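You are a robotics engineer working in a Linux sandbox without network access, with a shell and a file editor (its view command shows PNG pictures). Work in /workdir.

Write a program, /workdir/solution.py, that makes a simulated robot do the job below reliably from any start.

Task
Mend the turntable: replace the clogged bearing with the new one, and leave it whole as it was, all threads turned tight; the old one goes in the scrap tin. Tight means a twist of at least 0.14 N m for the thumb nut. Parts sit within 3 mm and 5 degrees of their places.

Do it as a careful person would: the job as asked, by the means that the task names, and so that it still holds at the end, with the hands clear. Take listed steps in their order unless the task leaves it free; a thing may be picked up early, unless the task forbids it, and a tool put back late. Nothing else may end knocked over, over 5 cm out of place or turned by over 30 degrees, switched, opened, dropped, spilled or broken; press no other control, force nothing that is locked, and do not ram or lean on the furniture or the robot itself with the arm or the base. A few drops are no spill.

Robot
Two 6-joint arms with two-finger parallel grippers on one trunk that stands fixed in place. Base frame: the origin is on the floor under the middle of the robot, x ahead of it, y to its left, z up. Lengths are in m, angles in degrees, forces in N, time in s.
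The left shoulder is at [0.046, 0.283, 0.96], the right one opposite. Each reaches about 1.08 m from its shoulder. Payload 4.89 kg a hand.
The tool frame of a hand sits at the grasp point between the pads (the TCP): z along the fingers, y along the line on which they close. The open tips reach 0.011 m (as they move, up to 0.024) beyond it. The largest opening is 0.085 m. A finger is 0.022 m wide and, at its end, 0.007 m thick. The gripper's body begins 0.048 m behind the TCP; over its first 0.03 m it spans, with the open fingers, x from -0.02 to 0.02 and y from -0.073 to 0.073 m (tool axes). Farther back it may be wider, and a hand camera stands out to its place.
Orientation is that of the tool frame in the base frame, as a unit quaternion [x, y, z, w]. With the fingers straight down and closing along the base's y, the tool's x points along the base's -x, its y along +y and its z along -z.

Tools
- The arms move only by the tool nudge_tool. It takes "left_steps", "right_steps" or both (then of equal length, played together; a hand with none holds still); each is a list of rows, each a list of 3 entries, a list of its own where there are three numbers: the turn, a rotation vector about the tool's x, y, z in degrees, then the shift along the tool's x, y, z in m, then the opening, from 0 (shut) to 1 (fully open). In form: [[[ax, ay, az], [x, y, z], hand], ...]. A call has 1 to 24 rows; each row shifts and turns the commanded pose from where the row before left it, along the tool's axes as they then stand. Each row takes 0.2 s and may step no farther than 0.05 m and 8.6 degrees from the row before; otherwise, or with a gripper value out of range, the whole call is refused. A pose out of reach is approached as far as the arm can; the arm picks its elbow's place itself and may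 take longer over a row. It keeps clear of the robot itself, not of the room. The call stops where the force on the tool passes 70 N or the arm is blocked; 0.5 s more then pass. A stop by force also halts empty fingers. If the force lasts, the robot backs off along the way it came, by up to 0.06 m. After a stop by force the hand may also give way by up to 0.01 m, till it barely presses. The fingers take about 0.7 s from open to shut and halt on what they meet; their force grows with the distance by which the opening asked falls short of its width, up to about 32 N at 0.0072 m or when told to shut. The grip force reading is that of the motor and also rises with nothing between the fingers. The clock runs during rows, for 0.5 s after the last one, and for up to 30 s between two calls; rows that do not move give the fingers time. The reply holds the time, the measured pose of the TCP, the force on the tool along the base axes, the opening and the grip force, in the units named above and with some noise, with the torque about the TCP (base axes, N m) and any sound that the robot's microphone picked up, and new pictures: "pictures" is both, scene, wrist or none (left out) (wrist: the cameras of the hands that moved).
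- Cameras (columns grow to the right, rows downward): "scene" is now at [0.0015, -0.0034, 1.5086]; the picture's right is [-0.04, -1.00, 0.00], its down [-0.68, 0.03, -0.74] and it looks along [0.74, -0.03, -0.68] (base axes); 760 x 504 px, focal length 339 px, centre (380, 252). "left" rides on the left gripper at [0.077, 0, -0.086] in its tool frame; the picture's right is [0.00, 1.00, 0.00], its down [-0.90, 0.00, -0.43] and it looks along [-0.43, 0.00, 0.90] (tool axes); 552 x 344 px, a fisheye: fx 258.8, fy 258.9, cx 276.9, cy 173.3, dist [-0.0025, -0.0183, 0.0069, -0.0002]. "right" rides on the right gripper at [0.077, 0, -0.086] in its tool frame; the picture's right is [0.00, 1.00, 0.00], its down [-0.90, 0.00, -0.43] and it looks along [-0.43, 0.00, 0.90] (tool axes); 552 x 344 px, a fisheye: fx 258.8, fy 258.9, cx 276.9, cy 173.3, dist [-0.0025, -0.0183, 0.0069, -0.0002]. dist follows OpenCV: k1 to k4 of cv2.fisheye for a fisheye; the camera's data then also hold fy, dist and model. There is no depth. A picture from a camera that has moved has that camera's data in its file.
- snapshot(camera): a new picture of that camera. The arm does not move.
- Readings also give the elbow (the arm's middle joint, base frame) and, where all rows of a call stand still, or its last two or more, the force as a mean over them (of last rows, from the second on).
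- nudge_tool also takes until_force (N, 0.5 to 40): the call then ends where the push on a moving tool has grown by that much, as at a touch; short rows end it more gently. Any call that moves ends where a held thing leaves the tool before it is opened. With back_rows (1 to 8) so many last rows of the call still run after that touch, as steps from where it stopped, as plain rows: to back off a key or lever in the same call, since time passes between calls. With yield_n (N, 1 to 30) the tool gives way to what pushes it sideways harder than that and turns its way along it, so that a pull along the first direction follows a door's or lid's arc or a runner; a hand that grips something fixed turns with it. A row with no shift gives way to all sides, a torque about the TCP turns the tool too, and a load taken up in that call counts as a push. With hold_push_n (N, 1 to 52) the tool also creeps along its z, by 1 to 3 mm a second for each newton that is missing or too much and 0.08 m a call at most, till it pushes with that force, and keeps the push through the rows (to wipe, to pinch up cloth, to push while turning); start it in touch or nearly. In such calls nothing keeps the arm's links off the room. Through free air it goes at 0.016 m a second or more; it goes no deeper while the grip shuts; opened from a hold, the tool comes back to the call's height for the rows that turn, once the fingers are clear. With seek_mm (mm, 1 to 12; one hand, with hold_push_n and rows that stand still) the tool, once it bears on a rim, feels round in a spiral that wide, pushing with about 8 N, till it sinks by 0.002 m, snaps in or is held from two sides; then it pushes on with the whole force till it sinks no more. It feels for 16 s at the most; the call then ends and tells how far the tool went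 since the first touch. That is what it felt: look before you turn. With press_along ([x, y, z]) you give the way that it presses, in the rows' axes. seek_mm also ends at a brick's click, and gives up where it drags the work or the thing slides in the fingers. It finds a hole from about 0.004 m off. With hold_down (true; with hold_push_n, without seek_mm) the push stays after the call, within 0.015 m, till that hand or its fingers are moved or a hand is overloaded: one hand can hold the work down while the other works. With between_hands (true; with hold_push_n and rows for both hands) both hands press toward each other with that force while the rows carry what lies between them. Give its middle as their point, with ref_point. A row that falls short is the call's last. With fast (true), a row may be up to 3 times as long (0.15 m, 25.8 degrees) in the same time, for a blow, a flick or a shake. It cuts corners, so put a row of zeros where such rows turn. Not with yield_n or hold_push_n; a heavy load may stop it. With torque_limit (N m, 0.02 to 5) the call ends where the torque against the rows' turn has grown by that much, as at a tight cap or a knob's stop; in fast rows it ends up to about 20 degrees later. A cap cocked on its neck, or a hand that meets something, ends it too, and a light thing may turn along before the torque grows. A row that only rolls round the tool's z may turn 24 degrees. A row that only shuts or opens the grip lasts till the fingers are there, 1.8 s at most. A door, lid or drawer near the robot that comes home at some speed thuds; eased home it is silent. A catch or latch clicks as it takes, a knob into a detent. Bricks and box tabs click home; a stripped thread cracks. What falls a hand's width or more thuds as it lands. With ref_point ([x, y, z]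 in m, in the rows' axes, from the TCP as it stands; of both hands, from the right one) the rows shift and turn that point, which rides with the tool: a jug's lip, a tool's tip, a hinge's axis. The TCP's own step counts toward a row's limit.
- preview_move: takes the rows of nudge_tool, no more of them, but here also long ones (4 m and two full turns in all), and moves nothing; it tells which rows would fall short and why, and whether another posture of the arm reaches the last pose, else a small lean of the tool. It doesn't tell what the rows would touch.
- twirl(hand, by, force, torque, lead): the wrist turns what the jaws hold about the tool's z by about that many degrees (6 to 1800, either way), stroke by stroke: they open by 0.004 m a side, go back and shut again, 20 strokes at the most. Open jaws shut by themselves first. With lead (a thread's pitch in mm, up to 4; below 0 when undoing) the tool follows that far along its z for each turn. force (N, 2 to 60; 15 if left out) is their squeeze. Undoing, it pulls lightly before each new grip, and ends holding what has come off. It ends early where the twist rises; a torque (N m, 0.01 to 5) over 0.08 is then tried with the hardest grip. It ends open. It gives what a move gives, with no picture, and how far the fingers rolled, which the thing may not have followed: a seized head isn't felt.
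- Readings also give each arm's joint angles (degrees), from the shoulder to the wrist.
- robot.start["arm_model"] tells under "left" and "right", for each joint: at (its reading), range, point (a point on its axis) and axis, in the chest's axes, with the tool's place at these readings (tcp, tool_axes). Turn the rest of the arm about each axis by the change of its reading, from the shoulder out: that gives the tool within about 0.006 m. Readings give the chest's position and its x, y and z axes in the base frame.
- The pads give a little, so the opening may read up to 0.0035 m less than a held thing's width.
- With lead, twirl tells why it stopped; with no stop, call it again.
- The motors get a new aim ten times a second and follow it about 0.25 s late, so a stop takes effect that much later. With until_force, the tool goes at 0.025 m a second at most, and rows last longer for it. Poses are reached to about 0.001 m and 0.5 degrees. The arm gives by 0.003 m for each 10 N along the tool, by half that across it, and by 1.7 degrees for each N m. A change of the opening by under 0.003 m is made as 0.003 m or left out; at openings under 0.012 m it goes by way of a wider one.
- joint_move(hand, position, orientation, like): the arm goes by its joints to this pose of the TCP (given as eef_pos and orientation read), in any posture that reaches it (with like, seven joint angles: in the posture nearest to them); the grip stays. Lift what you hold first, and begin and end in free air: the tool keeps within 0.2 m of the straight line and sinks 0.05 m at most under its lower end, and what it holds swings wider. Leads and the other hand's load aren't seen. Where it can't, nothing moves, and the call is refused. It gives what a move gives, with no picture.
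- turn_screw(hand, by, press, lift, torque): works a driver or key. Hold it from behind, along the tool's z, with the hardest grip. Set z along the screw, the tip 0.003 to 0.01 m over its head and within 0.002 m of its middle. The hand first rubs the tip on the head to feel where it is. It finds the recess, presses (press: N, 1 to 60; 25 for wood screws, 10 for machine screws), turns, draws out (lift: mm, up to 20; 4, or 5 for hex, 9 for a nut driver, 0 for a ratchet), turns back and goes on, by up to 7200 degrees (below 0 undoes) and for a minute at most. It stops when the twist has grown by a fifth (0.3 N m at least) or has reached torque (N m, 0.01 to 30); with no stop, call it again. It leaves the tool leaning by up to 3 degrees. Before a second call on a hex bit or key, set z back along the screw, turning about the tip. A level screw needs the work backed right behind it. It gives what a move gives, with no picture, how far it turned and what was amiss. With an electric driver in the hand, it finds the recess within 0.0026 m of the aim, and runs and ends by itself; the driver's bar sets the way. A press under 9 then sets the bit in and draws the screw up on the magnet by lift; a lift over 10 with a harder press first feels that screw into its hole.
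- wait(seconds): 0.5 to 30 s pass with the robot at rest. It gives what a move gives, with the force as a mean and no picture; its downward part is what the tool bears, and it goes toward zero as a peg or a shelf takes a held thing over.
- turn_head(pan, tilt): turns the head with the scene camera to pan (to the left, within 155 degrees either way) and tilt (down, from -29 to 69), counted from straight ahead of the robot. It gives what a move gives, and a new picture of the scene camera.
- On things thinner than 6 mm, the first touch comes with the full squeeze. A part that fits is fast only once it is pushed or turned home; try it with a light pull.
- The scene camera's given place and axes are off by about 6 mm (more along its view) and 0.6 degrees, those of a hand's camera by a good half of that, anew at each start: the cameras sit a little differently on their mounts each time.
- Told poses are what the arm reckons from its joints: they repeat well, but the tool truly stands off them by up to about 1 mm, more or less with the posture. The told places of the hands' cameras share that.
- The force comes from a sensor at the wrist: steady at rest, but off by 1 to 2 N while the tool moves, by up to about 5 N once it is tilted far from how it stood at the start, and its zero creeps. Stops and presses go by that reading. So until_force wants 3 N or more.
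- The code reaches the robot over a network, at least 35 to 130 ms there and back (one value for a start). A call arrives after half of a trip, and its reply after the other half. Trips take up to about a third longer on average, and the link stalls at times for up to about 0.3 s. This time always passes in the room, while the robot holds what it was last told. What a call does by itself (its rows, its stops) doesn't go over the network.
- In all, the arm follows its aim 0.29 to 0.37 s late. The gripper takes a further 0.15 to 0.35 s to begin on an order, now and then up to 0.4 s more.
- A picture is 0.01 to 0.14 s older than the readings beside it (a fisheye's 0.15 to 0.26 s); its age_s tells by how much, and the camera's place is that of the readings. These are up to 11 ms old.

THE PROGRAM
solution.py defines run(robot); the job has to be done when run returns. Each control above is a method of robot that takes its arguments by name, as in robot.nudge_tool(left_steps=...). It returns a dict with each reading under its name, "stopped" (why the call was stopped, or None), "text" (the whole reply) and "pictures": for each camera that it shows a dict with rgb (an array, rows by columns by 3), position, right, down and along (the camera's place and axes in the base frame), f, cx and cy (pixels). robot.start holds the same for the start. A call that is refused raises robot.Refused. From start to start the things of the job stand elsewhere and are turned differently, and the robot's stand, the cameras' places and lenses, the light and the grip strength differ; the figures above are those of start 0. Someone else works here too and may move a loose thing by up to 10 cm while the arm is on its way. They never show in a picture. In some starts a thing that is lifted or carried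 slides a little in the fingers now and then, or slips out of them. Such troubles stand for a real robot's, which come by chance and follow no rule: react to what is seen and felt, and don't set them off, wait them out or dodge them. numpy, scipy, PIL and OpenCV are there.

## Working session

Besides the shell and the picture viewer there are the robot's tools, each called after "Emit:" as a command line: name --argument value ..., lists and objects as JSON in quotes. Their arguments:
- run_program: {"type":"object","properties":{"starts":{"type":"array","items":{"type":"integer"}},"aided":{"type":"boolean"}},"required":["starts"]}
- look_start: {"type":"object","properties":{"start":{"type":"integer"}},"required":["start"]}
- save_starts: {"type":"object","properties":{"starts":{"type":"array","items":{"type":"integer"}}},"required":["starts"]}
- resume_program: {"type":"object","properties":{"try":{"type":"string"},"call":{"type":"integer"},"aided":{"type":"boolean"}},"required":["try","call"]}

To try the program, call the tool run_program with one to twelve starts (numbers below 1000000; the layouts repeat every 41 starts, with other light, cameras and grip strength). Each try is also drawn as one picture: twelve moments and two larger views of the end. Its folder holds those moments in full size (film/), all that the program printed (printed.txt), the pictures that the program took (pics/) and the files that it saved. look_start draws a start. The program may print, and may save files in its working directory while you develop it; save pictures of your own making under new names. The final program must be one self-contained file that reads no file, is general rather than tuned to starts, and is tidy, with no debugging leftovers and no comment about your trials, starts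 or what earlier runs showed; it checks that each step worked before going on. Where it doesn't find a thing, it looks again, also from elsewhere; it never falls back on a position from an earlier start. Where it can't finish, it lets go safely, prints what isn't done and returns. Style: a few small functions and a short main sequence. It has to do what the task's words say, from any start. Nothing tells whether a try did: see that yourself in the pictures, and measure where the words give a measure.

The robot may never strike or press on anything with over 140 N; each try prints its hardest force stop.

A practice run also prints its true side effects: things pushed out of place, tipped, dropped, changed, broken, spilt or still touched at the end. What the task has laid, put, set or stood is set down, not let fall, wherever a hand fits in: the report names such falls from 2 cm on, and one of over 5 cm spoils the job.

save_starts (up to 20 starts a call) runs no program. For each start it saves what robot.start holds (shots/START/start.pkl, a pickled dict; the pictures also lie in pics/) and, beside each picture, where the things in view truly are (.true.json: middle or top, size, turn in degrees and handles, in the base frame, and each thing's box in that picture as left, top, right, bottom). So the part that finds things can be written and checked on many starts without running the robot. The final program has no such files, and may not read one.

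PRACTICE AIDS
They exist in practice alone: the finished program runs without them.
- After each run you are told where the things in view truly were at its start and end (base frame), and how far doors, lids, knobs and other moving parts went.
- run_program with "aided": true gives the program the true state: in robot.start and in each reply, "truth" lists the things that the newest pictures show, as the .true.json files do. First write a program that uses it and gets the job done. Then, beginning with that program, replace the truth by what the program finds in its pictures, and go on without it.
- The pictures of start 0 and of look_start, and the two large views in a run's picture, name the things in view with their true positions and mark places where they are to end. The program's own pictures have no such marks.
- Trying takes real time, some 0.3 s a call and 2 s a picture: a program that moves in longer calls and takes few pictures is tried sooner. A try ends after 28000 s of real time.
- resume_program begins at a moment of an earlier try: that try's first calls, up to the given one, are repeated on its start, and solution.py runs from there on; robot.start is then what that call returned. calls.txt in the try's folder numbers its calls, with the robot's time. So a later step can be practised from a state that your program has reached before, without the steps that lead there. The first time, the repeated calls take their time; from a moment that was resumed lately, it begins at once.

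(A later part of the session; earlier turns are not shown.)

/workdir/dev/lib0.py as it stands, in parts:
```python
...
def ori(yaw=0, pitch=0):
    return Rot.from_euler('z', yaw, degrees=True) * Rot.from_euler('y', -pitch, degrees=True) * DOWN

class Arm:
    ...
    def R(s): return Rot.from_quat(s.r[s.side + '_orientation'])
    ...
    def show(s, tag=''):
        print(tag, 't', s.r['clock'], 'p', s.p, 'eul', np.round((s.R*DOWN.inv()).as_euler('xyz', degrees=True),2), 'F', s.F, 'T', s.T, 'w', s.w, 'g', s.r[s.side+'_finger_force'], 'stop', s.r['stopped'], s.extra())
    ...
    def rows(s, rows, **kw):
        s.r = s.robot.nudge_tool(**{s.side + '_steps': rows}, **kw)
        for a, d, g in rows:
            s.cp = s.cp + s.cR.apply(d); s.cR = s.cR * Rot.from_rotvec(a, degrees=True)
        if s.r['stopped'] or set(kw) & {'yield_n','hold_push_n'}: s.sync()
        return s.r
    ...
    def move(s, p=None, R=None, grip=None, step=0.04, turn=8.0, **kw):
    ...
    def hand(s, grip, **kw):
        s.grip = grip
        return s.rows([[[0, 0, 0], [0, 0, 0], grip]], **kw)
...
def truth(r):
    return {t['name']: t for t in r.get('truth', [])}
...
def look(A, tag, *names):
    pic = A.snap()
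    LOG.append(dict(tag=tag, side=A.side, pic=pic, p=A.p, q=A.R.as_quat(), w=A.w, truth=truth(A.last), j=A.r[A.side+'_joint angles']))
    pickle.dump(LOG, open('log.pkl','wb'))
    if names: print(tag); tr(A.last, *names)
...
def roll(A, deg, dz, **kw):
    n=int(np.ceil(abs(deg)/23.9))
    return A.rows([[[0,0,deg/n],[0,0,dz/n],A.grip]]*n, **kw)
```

View /tmp/a.png

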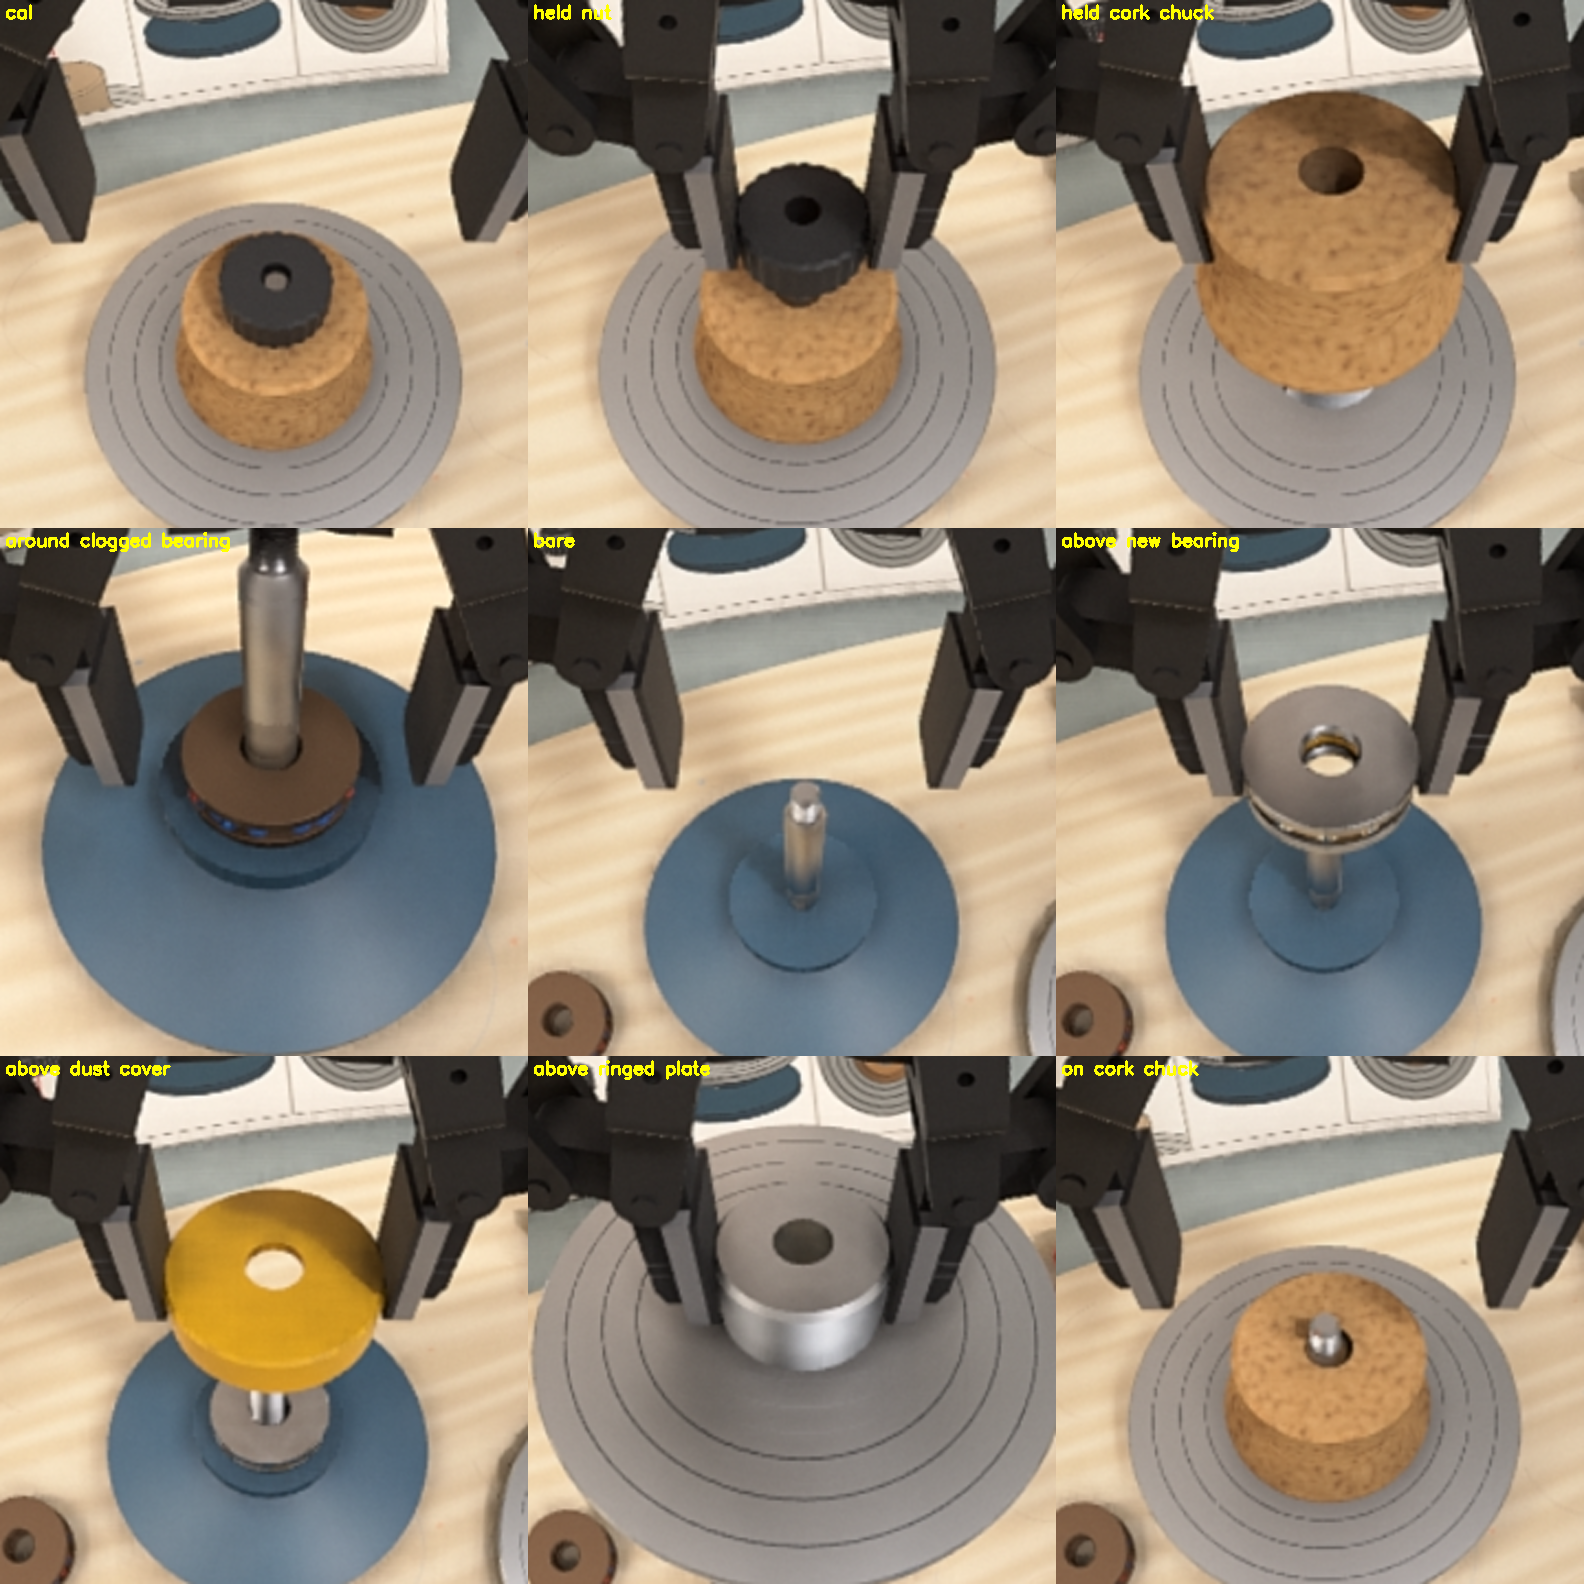

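```bash
cd /workdir; for s in 2 3 5 6 7 8 9; do grep -A1 "^hover new" runs/010_start$s/out.txt | tail -1 | cut -c1-45; done; cat > dev/v0.py <<'E'
import numpy as np, cv2, pickle
from scipy.spatial.transform import Rotation as Rot
from scipy.optimize import least_squares
np.set_printoptions(suppress=True, precision=4, linewidth=200)
def samp(img, uv):
    uv=np.asarray(uv,np.float32)
    return cv2.remap(img, uv[...,0], uv[...,1], cv2.INTER_LINEAR, borderMode=cv2.BORDER_REPLICATE)
class View:
    def __init__(s,pic,fix=np.zeros(6)):
        s.pic=pic; s.img=cv2.GaussianBlur(pic['rgb'].astype(np.float32),(0,0),0.7); s.set(fix)
    def set(s,fix):
        A=np.array([s.pic[k] for k in('right','down','along')]).T
        s.pos=s.pic['position']+A@fix[:3]; s.A=A@Rot.from_rotvec(fix[3:]).as_matrix(); return s
    def px(s,P):
        c=(P-s.pos)@s.A; r=np.hypot(c[...,0],c[...,1])+1e-12; t=np.arctan2(r,c[...,2]); k=s.pic['dist']
        d=t*(1+t**2*(k[0]+t**2*(k[1]+t**2*(k[2]+t**2*k[3]))))/r
        return np.stack([s.pic['f']*d*c[...,0]+s.pic['cx'], s.pic['fy']*d*c[...,1]+s.pic['cy']],-1)
PROF={
 'foot':[(66,0),(66,10),(30,22),(30,30),(6,30),(6,92),(4,94),(4,104)],
 'bearing':[(21,0),(21,12)],
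 'cover':[(26,0),(26,13)],
 'plate':[(70,0),(70,8),(20,8),(20,30)],
 'chuck':[(35,0),(35,4),(28,16),(28,39)],
 'nut':[(16,0),(16,14)]}
MARK={'foot':[],'bearing':[(7,12,0)],'cover':[(7,13,0)],'plate':[(7,30,0),(40,8,1),(50,8,1),(60,8,1)],'chuck':[(7,39,0)],'nut':[(4,14,0)]}
SEAT={'foot':0,'bearing':.030,'cover':.032,'plate':.045,'chuck':.053,'nut':.094}
def outline(name,eye):
    """rows: circle id, r, z, phi, line"""
    p=np.array([(0,0)]+PROF[name]+[(0,PROF[name][-1][1])])/1e3; out=[]
    for i in range(1,len(p)-1):
        a,b=p[i]-p[i-1],p[i+1]-p[i]
        if a[0]*b[1]-a[1]*b[0]<=0: continue
        phi=np.linspace(0,2*np.pi,int(np.clip(p[i,0]*3500,24,160)),endpoint=False)
        v=np.stack([eye[0]*np.cos(phi)+eye[1]*np.sin(phi)-p[i,0],np.full_like(phi,eye[2]-p[i,1])],1)
        ok=(v@[a[1],-a[0]])*(v@[b[1],-b[0]])<0
        out+=[(i-1,*p[i],f,0) for f in phi[ok]]
    for k,(r,z,l) in enumerate(MARK[name]):
        out+=[(20+k,r/1e3,z/1e3,f,l) for f in np.linspace(0,2*np.pi,int(np.clip(r*3.5,24,100)),endpoint=False)]
    return np.array(out)
def pts(o,c,R=np.eye(3),dphi=0):
    return c+np.stack([o[:,1]*np.cos(o[:,3]+dphi),o[:,1]*np.sin(o[:,3]+dphi),o[:,2]],1)@R.T
def hidden(P,eye,solids):
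    d=eye-P; d/=np.linalg.norm(d,axis=1)[:,None]
    Q=P[:,None]+d[:,None]*np.arange(0.001,0.1,0.0015)[None,:,None]; h=np.zeros(len(P),bool)
    for n,c in solids:
        p=np.array(PROF[n])/1e3; q=Q-c
        h|=(np.hypot(q[...,0],q[...,1])<np.interp(q[...,2],p[:,1]+np.arange(len(p))*1e-7,p[:,0],0,0)-0.0002).any(1)
    return h
def seek(v,P,P2,line,rng):
    uv=v.px(P); t=v.px(P2)-uv; n=np.stack([t[:,1],-t[:,0]],1); n/=np.linalg.norm(n,axis=1)[:,None]
    s=np.arange(-rng-1.5,rng+1.51,0.5); I=samp(v.img,uv[:,None]+n[:,None]*s[None,:,None])
    g=np.linalg.norm(I[:,4:]-I[:,:-4],axis=2)
    ridge=np.maximum((I[:,4:]+I[:,:-4]-2*I[:,2:-2]).mean(2),0)*2
    g=np.where(line[:,None]>0,ridge,g); s=s[2:-2]
    w=g[:,1:-1]*np.exp(-0.5*(s[1:-1]/rng)**2)*((g[:,1:-1]>=g[:,:-2])&(g[:,1:-1]>=g[:,2:]))
    k=w.argmax(1)+1; i=np.arange(len(k)); a,b,c=g[i,k-1],g[i,k],g[i,k+1]
    off=s[k]+0.25*np.clip((a-c)/np.minimum(a-2*b+c,-1e-6),-1,1)
    wt=np.clip((b-5)/25,0,1)*(w.max(1)>0)*(uv[:,0]>3)*(uv[:,0]<548)*(uv[:,1]>3)*(uv[:,1]<340)
    return uv+n*off[:,None],n,wt
def calibrate(pics,c0,rngs=(12,6,3,2,2)):
    views=[View(p) for p in pics]; x=np.zeros(13); names=['plate','chuck','nut']
    cen=lambda x,n: c0+x[6:9]+[0,0,SEAT[n]]+(np.r_[x[9:11],0] if n=='plate' else np.r_[x[11:13],0] if n=='chuck' else 0)
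    for rng in rngs:
        obs=[]
        for v in views:
            v.set(x[:6])
            for n in names:
                c=cen(x,n); o=outline(n,v.pos-c); o=o[~hidden(pts(o,c),v.pos,[(m,cen(x,m)) for m in names])]
                if rng>4: o=o[(o[:,0]<20)]
                obs.append((v,n,o,*seek(v,pts(o,c),pts(o,c,dphi=1e-3),o[:,4],rng)))
        def res(x):
            for v in views: v.set(x[:6])
            return np.concatenate([((v.px(pts(o,cen(x,n)))-uv)*nn).sum(1)*w for v,n,o,uv,nn,w in obs]+[x[:3]/0.005,x[3:6]/0.01,x[9:]/0.001])
        r=least_squares(res,x,loss='cauchy',f_scale=rng/5,x_scale=1e-3); x=r.x
    res(x)
    return x,obs,np.median(np.abs(r.fun[r.fun!=0]))
E
cat > dev/t1.py <<'E'
import sys; sys.path.insert(0,'dev'); from v0 import *
FIX={}
for s in (2,3,4,5,6,7,8,9):
    L=pickle.load(open(f'runs/010_start{s}/log.pkl','rb'))
    c=np.array([*L[2]['truth']['thumb nut']['centre'][:2],0.75])
    pics=[e['pic'] for e in L if e['tag']=='cal']
    x,obs,m=calibrate(pics,c); print(s,np.round(x*1e3,2),round(m,3)); FIX[s]=x
    if s==5:
        ims=[]
        for v in dict.fromkeys(o[0] for o in obs):
            im=cv2.resize(v.pic['rgb'][:,:,::-1],None,fx=3,fy=3,interpolation=cv2.INTER_CUBIC)
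            for vv,n,o,uv,nn,w in obs:
                if vv is v:
                    for p,ww in zip(uv,w):
                        if ww>0.1: cv2.circle(im,tuple(int(a) for a in (p+.5)*3),1,(0,255,0),-1)
            ims.append(im[60:760,500:1160][::-1,::-1])
        cv2.imwrite('/tmp/a.png',np.hstack(ims[:2]))
        d={}
        for v,n,o,uv,nn,w in obs:
            c1=c+x[6:9]+[0,0,SEAT[n]]+(np.r_[x[9:11],0] if n=='plate' else np.r_[x[11:13],0] if n=='chuck' else 0)
            e=((uv-v.px(pts(o,c1)))*nn).sum(1)
            for i,ee,ww in zip(o[:,0],e,w):
                if ww>.3: d.setdefault((n,int(i)),[]).append(ee)
        for k,e in d.items(): print('   ',k,len(e),np.round(np.percentile(e,[25,50,75]),2))
pickle.dump(FIX,open('/tmp/fix.pkl','wb'))
E
time python3 dev/t1.py
```

```text
     new bearing [0.824, 0.232, 0.756] [0.042
     new bearing [0.77, 0.266, 0.756] [0.042,
     new bearing [0.741, 0.119, 0.756] [0.042
     new bearing [0.786, 0.283, 0.756] [0.042
     new bearing [0.865, 0.31, 0.756] [0.042,
     new bearing [0.851, 0.327, 0.756] [0.042
     new bearing [0.885, 0.192, 0.756] [0.042
2 [-1.52  1.88 -3.77 -2.48 -9.45 27.57 -0.64  0.67 -1.69 -0.47  0.36  0.   -0.01] 0.338
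3 [ 4.18  1.17 -0.2  -1.16  1.66 17.46 -1.18  0.31  4.06 -0.09  0.11 -0.13 -0.1 ] 0.562
4 [ -4.81   0.54  -2.23   0.8   11.4  -21.42   0.48   0.67   1.51  -0.25  -0.05  -0.27   0.03] 0.458
5 [ 2.89 -0.47 -6.55  2.33  3.07  1.37  0.    0.29 -1.18  0.1   0.02 -0.07  0.11] 0.457
    ('plate', 0) 150 [0.19 0.46 0.94]
    ('plate', 1) 628 [-0.16  0.2   0.67]
    ('plate', 21) 251 [-1.78 -1.49 -1.19]
    ('plate', 22) 313 [-0.87 -0.46 -0.09]
    ('plate', 23) 352 [-0.96 -0.58 -0.26]
    ('chuck', 0) 225 [-0.05  0.14  0.43]
    ('chuck', 1) 146 [-0.4  -0.14  0.14]
    ('chuck', 3) 267 [0.12 0.7  1.18]
    ('nut', 0) 109 [0.84 1.18 1.56]
    ('nut', 1) 153 [0.01 0.41 0.8 ]
    ('nut', 20) 118 [-0.41 -0.    1.6 ]
6 [ 0.38  1.41 -9.07  3.18  4.38 22.08  0.24  0.49 -1.22  0.21 -0.4   0.05 -0.16] 0.482
7 [ -4.83   0.94 -11.64  -2.7   -1.84  17.83   0.17  -0.03   4.02  -0.35   0.3   -0.12   0.1 ] 0.343
8 [ 0.14 -0.63 -2.33  3.32  8.91 10.21  0.65 -0.05  1.48 -0.11 -0.01 -0.11 -0.06] 0.35
9 [-1.83 -1.91 -1.76  1.77 -1.98 26.47 -0.18 -0.5   2.54  0.14 -0.01  0.02  0.01] 0.426
real	0m6.204s
user	0m11.724s
sys	0m0.215s
```

View /tmp/a.png

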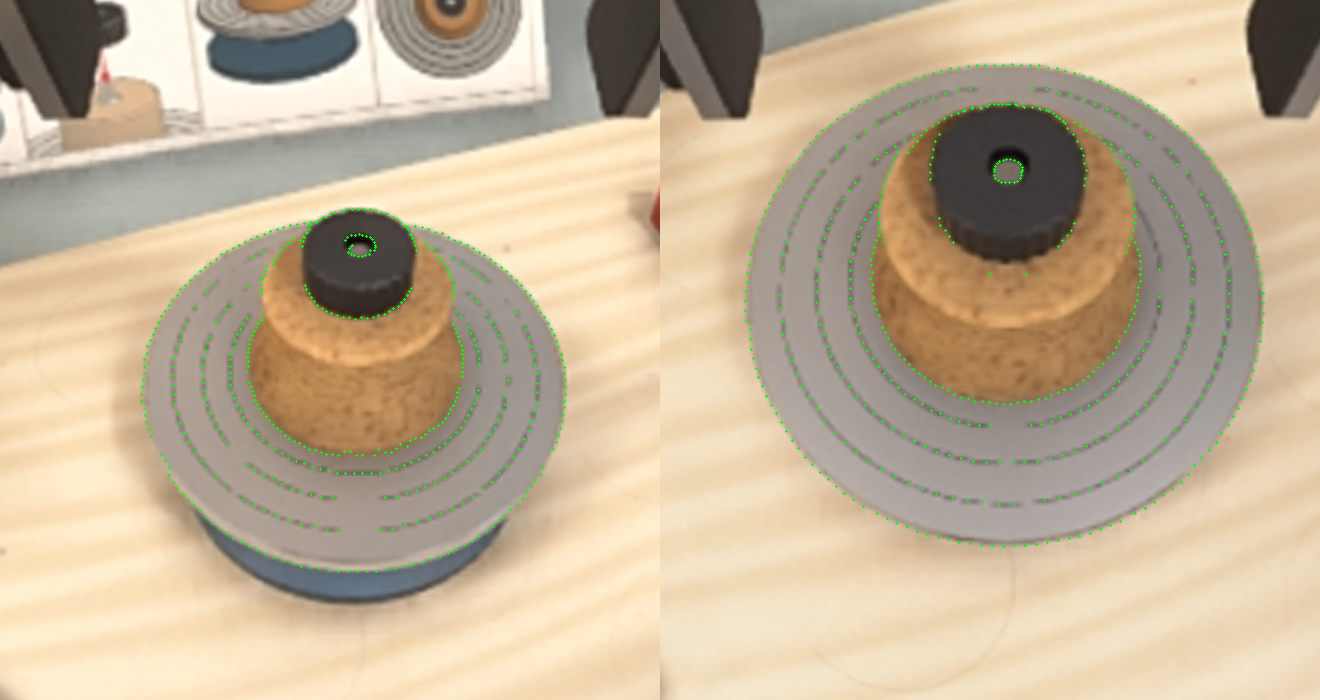

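```bash
cd /workdir; cat dev/lib0.py > solution.py; cat >> solution.py <<'E'
import sys
def run(robot):
    sys.stdout=open('out.txt','w',buffering=1)
    K = truth(robot.start); c = np.array(K['thumb nut']['centre'][:2])
    P = lambda dx,dy,z: np.array([c[0]+dx,c[1]+dy,z])
    L = Arm(robot, 'left'); Rr = Arm(robot, 'right')
    def see(A,tag):
        A.rows([[[0,0,0],[0,0,0],A.grip]]); look(A,tag); K.update(truth(A.last))
    L.move([0.76,0.15,1.02], ori(-10,8)); see(L,'survey')
    L.move(P(-0.03,0.01,0.88), ori(-20,30)); see(L,'cal')
    L.move(P(-0.01,0.0,0.95), ori(-20,0)); see(L,'cal')
    L.move(P(0,0,0.89), ori(-20,0)); see(L,'cal')
    L.hand(0); L.move(P(0,0,0.875),step=0.002,until_force=3); L.show('touch'); L.move(P(0,0,0.89),grip=1)
    j=L.r['left_joint angles'][6]
    roll(L,j-160,0); see(L,'cal'); roll(L,80,0); see(L,'cal'); roll(L,160,0); see(L,'cal'); roll(L,80,0); see(L,'cal')
    roll(L,-160-j,0)
    b=np.array(K['new bearing']['centre'][:2])
    L.move([*b,0.89]); see(L,'bearing'); L.move([*b,0.82]); see(L,'bearing'); L.move([*b,0.78]); see(L,'bearing')
    L.move([*b,0.9])
    Rr.move([0.76,-0.2,1.0], ori(10,8)); see(Rr,'survey')
    Rr.move(P(-0.01,-0.24,0.87), ori(10,0)); see(Rr,'tin')
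E
```

```text
(no output)
```

Emit:
run_program --starts '[13,14,15,16,17,18,19,43,47,50]' --aided true

```text
start 13: the program ran to its end; ended at 42 s after 44 calls; force stops 0; side effects: none; picture: runs/012_start13/film.png
truly, at the start (base frame, m): new bearing middle [0.862, 0.226, 0.756], turned -73.0 degrees; ringed plate middle [0.815, 0.0, 0.81], turned -90.0 degrees; cork chuck middle [0.815, 0.0, 0.822], turned -90.0 degrees; thumb nut middle [0.815, 0.0, 0.851], turned -90.0 degrees; scrap tin top [0.835, -0.24, 0.754], turned -90.0 degrees
truly, at the end (base frame, m): new bearing middle [0.862, 0.226, 0.756], turned -73.0 degrees; ringed plate middle [0.815, 0.0, 0.81], turned -90.0 degrees; cork chuck middle [0.815, 0.0, 0.822], turned -90.0 degrees; thumb nut middle [0.815, 0.0, 0.851], turned -90.0 degrees; scrap tin top [0.835, -0.24, 0.754], turned -90.0 degrees; scrap tin middle [0.835, -0.24, 0.762], turned -90.0 degrees; turntable foot middle [0.815, 0.0, 0.802], turned -90.0 degrees; repair ware board middle [0.795, 0.0, 0.745], turned -90.0 degrees; turntable leaflet middle [1.119, 0.009, 0.873], turned -82.0 degrees

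start 14: the program ran to its end; ended at 44 s after 44 calls; force stops 0; side effects: none; picture: runs/012_start14/film.png
truly, at the start (base frame, m): new bearing middle [0.902, 0.311, 0.756], turned -125.0 degrees; ringed plate middle [0.815, 0.05, 0.81], turned -90.0 degrees; cork chuck middle [0.815, 0.05, 0.822], turned -90.0 degrees; thumb nut middle [0.815, 0.05, 0.851], turned -90.0 degrees; scrap tin top [0.835, -0.19, 0.754], turned -90.0 degrees; scrap tin middle [0.835, -0.19, 0.762], turned -90.0 degrees
truly, at the end (base frame, m): new bearing middle [0.902, 0.311, 0.756], turned -125.0 degrees; ringed plate middle [0.815, 0.05, 0.81], turned -90.0 degrees; cork chuck middle [0.815, 0.05, 0.822], turned -90.0 degrees; thumb nut middle [0.815, 0.05, 0.851], turned -90.0 degrees; scrap tin top [0.835, -0.19, 0.754], turned -90.0 degrees; scrap tin middle [0.835, -0.19, 0.762], turned -90.0 degrees; turntable foot middle [0.815, 0.05, 0.802], turned -90.0 degrees; repair ware board middle [0.795, 0.05, 0.745], turned -90.0 degrees; turntable leaflet middle [1.107, 0.0, 0.873], turned -95.0 degrees

start 15: the program ran to its end; ended at 44 s after 44 calls; force stops 0; side effects: none; picture: runs/012_start15/film.png
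truly, at the start (base frame, m): new bearing middle [0.874, 0.289, 0.756], turned 108.0 degrees; ringed plate middle [0.815, 0.1, 0.81], turned -90.0 degrees; cork chuck middle [0.815, 0.1, 0.822], turned -90.0 degrees; thumb nut middle [0.815, 0.1, 0.851], turned -90.0 degrees; scrap tin top [0.835, -0.14, 0.754], turned -90.0 degrees; repair ware board middle [0.795, 0.1, 0.745], turned -90.0 degrees; turntable foot middle [0.815, 0.1, 0.802], turned -90.0 degrees; scrap tin middle [0.835, -0.14, 0.762], turned -90.0 degrees
truly, at the end (base frame, m): new bearing middle [0.874, 0.289, 0.756], turned 108.0 degrees; ringed plate middle [0.815, 0.1, 0.81], turned -90.0 degrees; cork chuck middle [0.815, 0.1, 0.822], turned -90.0 degrees; thumb nut middle [0.815, 0.1, 0.851], turned -90.0 degrees; scrap tin top [0.835, -0.14, 0.754], turned -90.0 degrees; scrap tin middle [0.835, -0.14, 0.762], turned -90.0 degrees; turntable foot middle [0.815, 0.1, 0.802], turned -90.0 degrees; repair ware board middle [0.795, 0.1, 0.745], turned -90.0 degrees; turntable leaflet middle [1.122, 0.022, 0.873], turned -87.0 degrees

start 16: the program ran to its end; ended at 45 s after 44 calls; force stops 0; side effects: none; picture: runs/012_start16/film.png
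truly, at the start (base frame, m): new bearing middle [0.881, 0.366, 0.756], turned 69.0 degrees; ringed plate middle [0.815, 0.1, 0.81], turned -90.0 degrees; cork chuck middle [0.815, 0.1, 0.822], turned -90.0 degrees; thumb nut middle [0.815, 0.1, 0.851], turned -90.0 degrees; scrap tin top [0.835, -0.14, 0.754], turned -90.0 degrees; scrap tin middle [0.835, -0.14, 0.762], turned -90.0 degrees; turntable foot middle [0.815, 0.1, 0.802], turned -90.0 degrees; repair ware board middle [0.795, 0.1, 0.745], turned -90.0 degrees
truly, at the end (base frame, m): new bearing middle [0.827, 0.392, 0.756], turned 71.0 degrees; ringed plate middle [0.815, 0.1, 0.81], turned -90.0 degrees; cork chuck middle [0.815, 0.1, 0.822], turned -90.0 degrees; thumb nut middle [0.815, 0.1, 0.851], turned -90.0 degrees; scrap tin top [0.835, -0.14, 0.754], turned -90.0 degrees; scrap tin middle [0.835, -0.14, 0.762], turned -90.0 degrees; turntable foot middle [0.815, 0.1, 0.802], turned -90.0 degrees; repair ware board middle [0.795, 0.1, 0.745], turned -90.0 degrees; turntable leaflet middle [1.123, 0.058, 0.873], turned -103.0 degrees

start 17: the program ran to its end; ended at 46 s after 44 calls; force stops 0; side effects: none; picture: runs/012_start17/film.png
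truly, at the start (base frame, m): new bearing middle [0.821, 0.379, 0.756], turned 83.0 degrees; ringed plate middle [0.865, 0.1, 0.81], turned -90.0 degrees; cork chuck middle [0.865, 0.1, 0.822], turned -90.0 degrees; thumb nut middle [0.865, 0.1, 0.851], turned -90.0 degrees; scrap tin top [0.885, -0.14, 0.754], turned -90.0 degrees; scrap tin middle [0.885, -0.14, 0.762], turned -90.0 degrees
truly, at the end (base frame, m): new bearing middle [0.821, 0.379, 0.756], turned 83.0 degrees; ringed plate middle [0.865, 0.1, 0.81], turned -90.0 degrees; cork chuck middle [0.865, 0.1, 0.822], turned -90.0 degrees; thumb nut middle [0.865, 0.1, 0.851], turned -90.0 degrees; scrap tin top [0.885, -0.14, 0.754], turned -90.0 degrees; scrap tin middle [0.885, -0.14, 0.762], turned -90.0 degrees; turntable foot middle [0.865, 0.1, 0.802], turned -90.0 degrees; repair ware board middle [0.845, 0.1, 0.745], turned -90.0 degrees; turntable leaflet middle [1.143, 0.071, 0.873], turned -85.0 degrees

start 18: the program ran to its end; ended at 46 s after 44 calls; force stops 0; side effects: none; picture: runs/012_start18/film.png
truly, at the start (base frame, m): new bearing middle [0.753, 0.206, 0.756], turned 63.0 degrees; ringed plate middle [0.815, -0.05, 0.81], turned -90.0 degrees; cork chuck middle [0.815, -0.05, 0.822], turned -90.0 degrees; thumb nut middle [0.815, -0.05, 0.851], turned -90.0 degrees; scrap tin top [0.835, -0.29, 0.754], turned -90.0 degrees
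truly, at the end (base frame, m): new bearing middle [0.753, 0.206, 0.756], turned 63.0 degrees; ringed plate middle [0.815, -0.05, 0.81], turned -90.0 degrees; cork chuck middle [0.815, -0.05, 0.822], turned -90.0 degrees; thumb nut middle [0.815, -0.05, 0.851], turned -90.0 degrees; scrap tin top [0.835, -0.29, 0.754], turned -90.0 degrees; scrap tin middle [0.835, -0.29, 0.762], turned -90.0 degrees; turntable foot middle [0.815, -0.05, 0.802], turned -90.0 degrees; repair ware board middle [0.795, -0.05, 0.745], turned -90.0 degrees; turntable leaflet middle [1.087, -0.137, 0.873], turned -89.0 degrees

start 19: the program ran to its end; ended at 46 s after 44 calls; force stops 0; side effects: none; picture: runs/012_start19/film.png
truly, at the start (base frame, m): new bearing middle [0.873, 0.188, 0.756], turned -72.0 degrees; ringed plate middle [0.815, 0.05, 0.81], turned -90.0 degrees; cork chuck middle [0.815, 0.05, 0.822], turned -90.0 degrees; thumb nut middle [0.815, 0.05, 0.851], turned -90.0 degrees; scrap tin top [0.835, -0.19, 0.754], turned -90.0 degrees
truly, at the end (base frame, m): new bearing middle [0.873, 0.188, 0.756], turned -72.0 degrees; ringed plate middle [0.815, 0.05, 0.81], turned -90.0 degrees; cork chuck middle [0.815, 0.05, 0.822], turned -90.0 degrees; thumb nut middle [0.815, 0.05, 0.851], turned -90.0 degrees; scrap tin top [0.835, -0.19, 0.754], turned -90.0 degrees; scrap tin middle [0.835, -0.19, 0.762], turned -90.0 degrees; turntable foot middle [0.815, 0.05, 0.802], turned -90.0 degrees; repair ware board middle [0.795, 0.05, 0.745], turned -90.0 degrees; turntable leaflet middle [1.128, -0.006, 0.873], turned -85.0 degrees

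start 43: the program ran to its end; ended at 45 s after 44 calls; force stops 0; side effects: none; picture: runs/012_start43/film.png
truly, at the start (base frame, m): new bearing middle [0.824, 0.232, 0.756], turned -21.0 degrees; ringed plate middle [0.865, 0.05, 0.81], turned -90.0 degrees; cork chuck middle [0.865, 0.05, 0.822], turned -90.0 degrees; thumb nut middle [0.865, 0.05, 0.851], turned -90.0 degrees; scrap tin top [0.885, -0.19, 0.754], turned -90.0 degrees
truly, at the end (base frame, m): new bearing middle [0.824, 0.232, 0.756], turned -21.0 degrees; ringed plate middle [0.865, 0.05, 0.81], turned -90.0 degrees; cork chuck middle [0.865, 0.05, 0.822], turned -90.0 degrees; thumb nut middle [0.865, 0.05, 0.851], turned -90.0 degrees; scrap tin top [0.885, -0.19, 0.754], turned -90.0 degrees; scrap tin middle [0.885, -0.19, 0.762], turned -90.0 degrees; turntable foot middle [0.865, 0.05, 0.802], turned -90.0 degrees; repair ware board middle [0.845, 0.05, 0.745], turned -90.0 degrees; turntable leaflet middle [1.149, 0.054, 0.873], turned -83.0 degrees

start 47: the program ran to its end; ended at 43 s after 44 calls; force stops 0; side effects: none; picture: runs/012_start47/film.png
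truly, at the start (base frame, m): new bearing middle [0.786, 0.283, 0.756], turned -97.0 degrees; ringed plate middle [0.865, 0.05, 0.81], turned -90.0 degrees; cork chuck middle [0.865, 0.05, 0.822], turned -90.0 degrees; thumb nut middle [0.865, 0.05, 0.851], turned -90.0 degrees; scrap tin top [0.885, -0.19, 0.754], turned -90.0 degrees; repair ware board middle [0.845, 0.05, 0.745], turned -90.0 degrees; turntable foot middle [0.865, 0.05, 0.802], turned -90.0 degrees
truly, at the end (base frame, m): new bearing middle [0.786, 0.283, 0.756], turned -97.0 degrees; ringed plate middle [0.865, 0.05, 0.81], turned -90.0 degrees; cork chuck middle [0.865, 0.05, 0.822], turned -90.0 degrees; thumb nut middle [0.865, 0.05, 0.851], turned -90.0 degrees; scrap tin top [0.885, -0.19, 0.754], turned -90.0 degrees; scrap tin middle [0.885, -0.19, 0.762], turned -90.0 degrees; turntable foot middle [0.865, 0.05, 0.802], turned -90.0 degrees; repair ware board middle [0.845, 0.05, 0.745], turned -90.0 degrees; turntable leaflet middle [1.17, 0.074, 0.873], turned -100.0 degrees

start 50: the program ran to its end; ended at 45 s after 44 calls; force stops 0; side effects: none; picture: runs/012_start50/film.png
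truly, at the start (base frame, m): new bearing middle [0.885, 0.192, 0.756], turned 76.0 degrees; ringed plate middle [0.815, 0.05, 0.81], turned -90.0 degrees; cork chuck middle [0.815, 0.05, 0.822], turned -90.0 degrees; thumb nut middle [0.815, 0.05, 0.851], turned -90.0 degrees; scrap tin top [0.835, -0.19, 0.754], turned -90.0 degrees; scrap tin middle [0.835, -0.19, 0.762], turned -90.0 degrees; repair ware board middle [0.795, 0.05, 0.745], turned -90.0 degrees; turntable foot middle [0.815, 0.05, 0.802], turned -90.0 degrees
truly, at the end (base frame, m): new bearing middle [0.885, 0.192, 0.756], turned 76.0 degrees; ringed plate middle [0.815, 0.05, 0.81], turned -90.0 degrees; cork chuck middle [0.815, 0.05, 0.822], turned -90.0 degrees; thumb nut middle [0.815, 0.05, 0.851], turned -90.0 degrees; scrap tin top [0.835, -0.19, 0.754], turned -90.0 degrees; scrap tin middle [0.835, -0.19, 0.762], turned -90.0 degrees; turntable foot middle [0.815, 0.05, 0.802], turned -90.0 degrees; repair ware board middle [0.795, 0.05, 0.745], turned -90.0 degrees; turntable leaflet middle [1.125, 0.06, 0.873], turned -86.0 degrees
```

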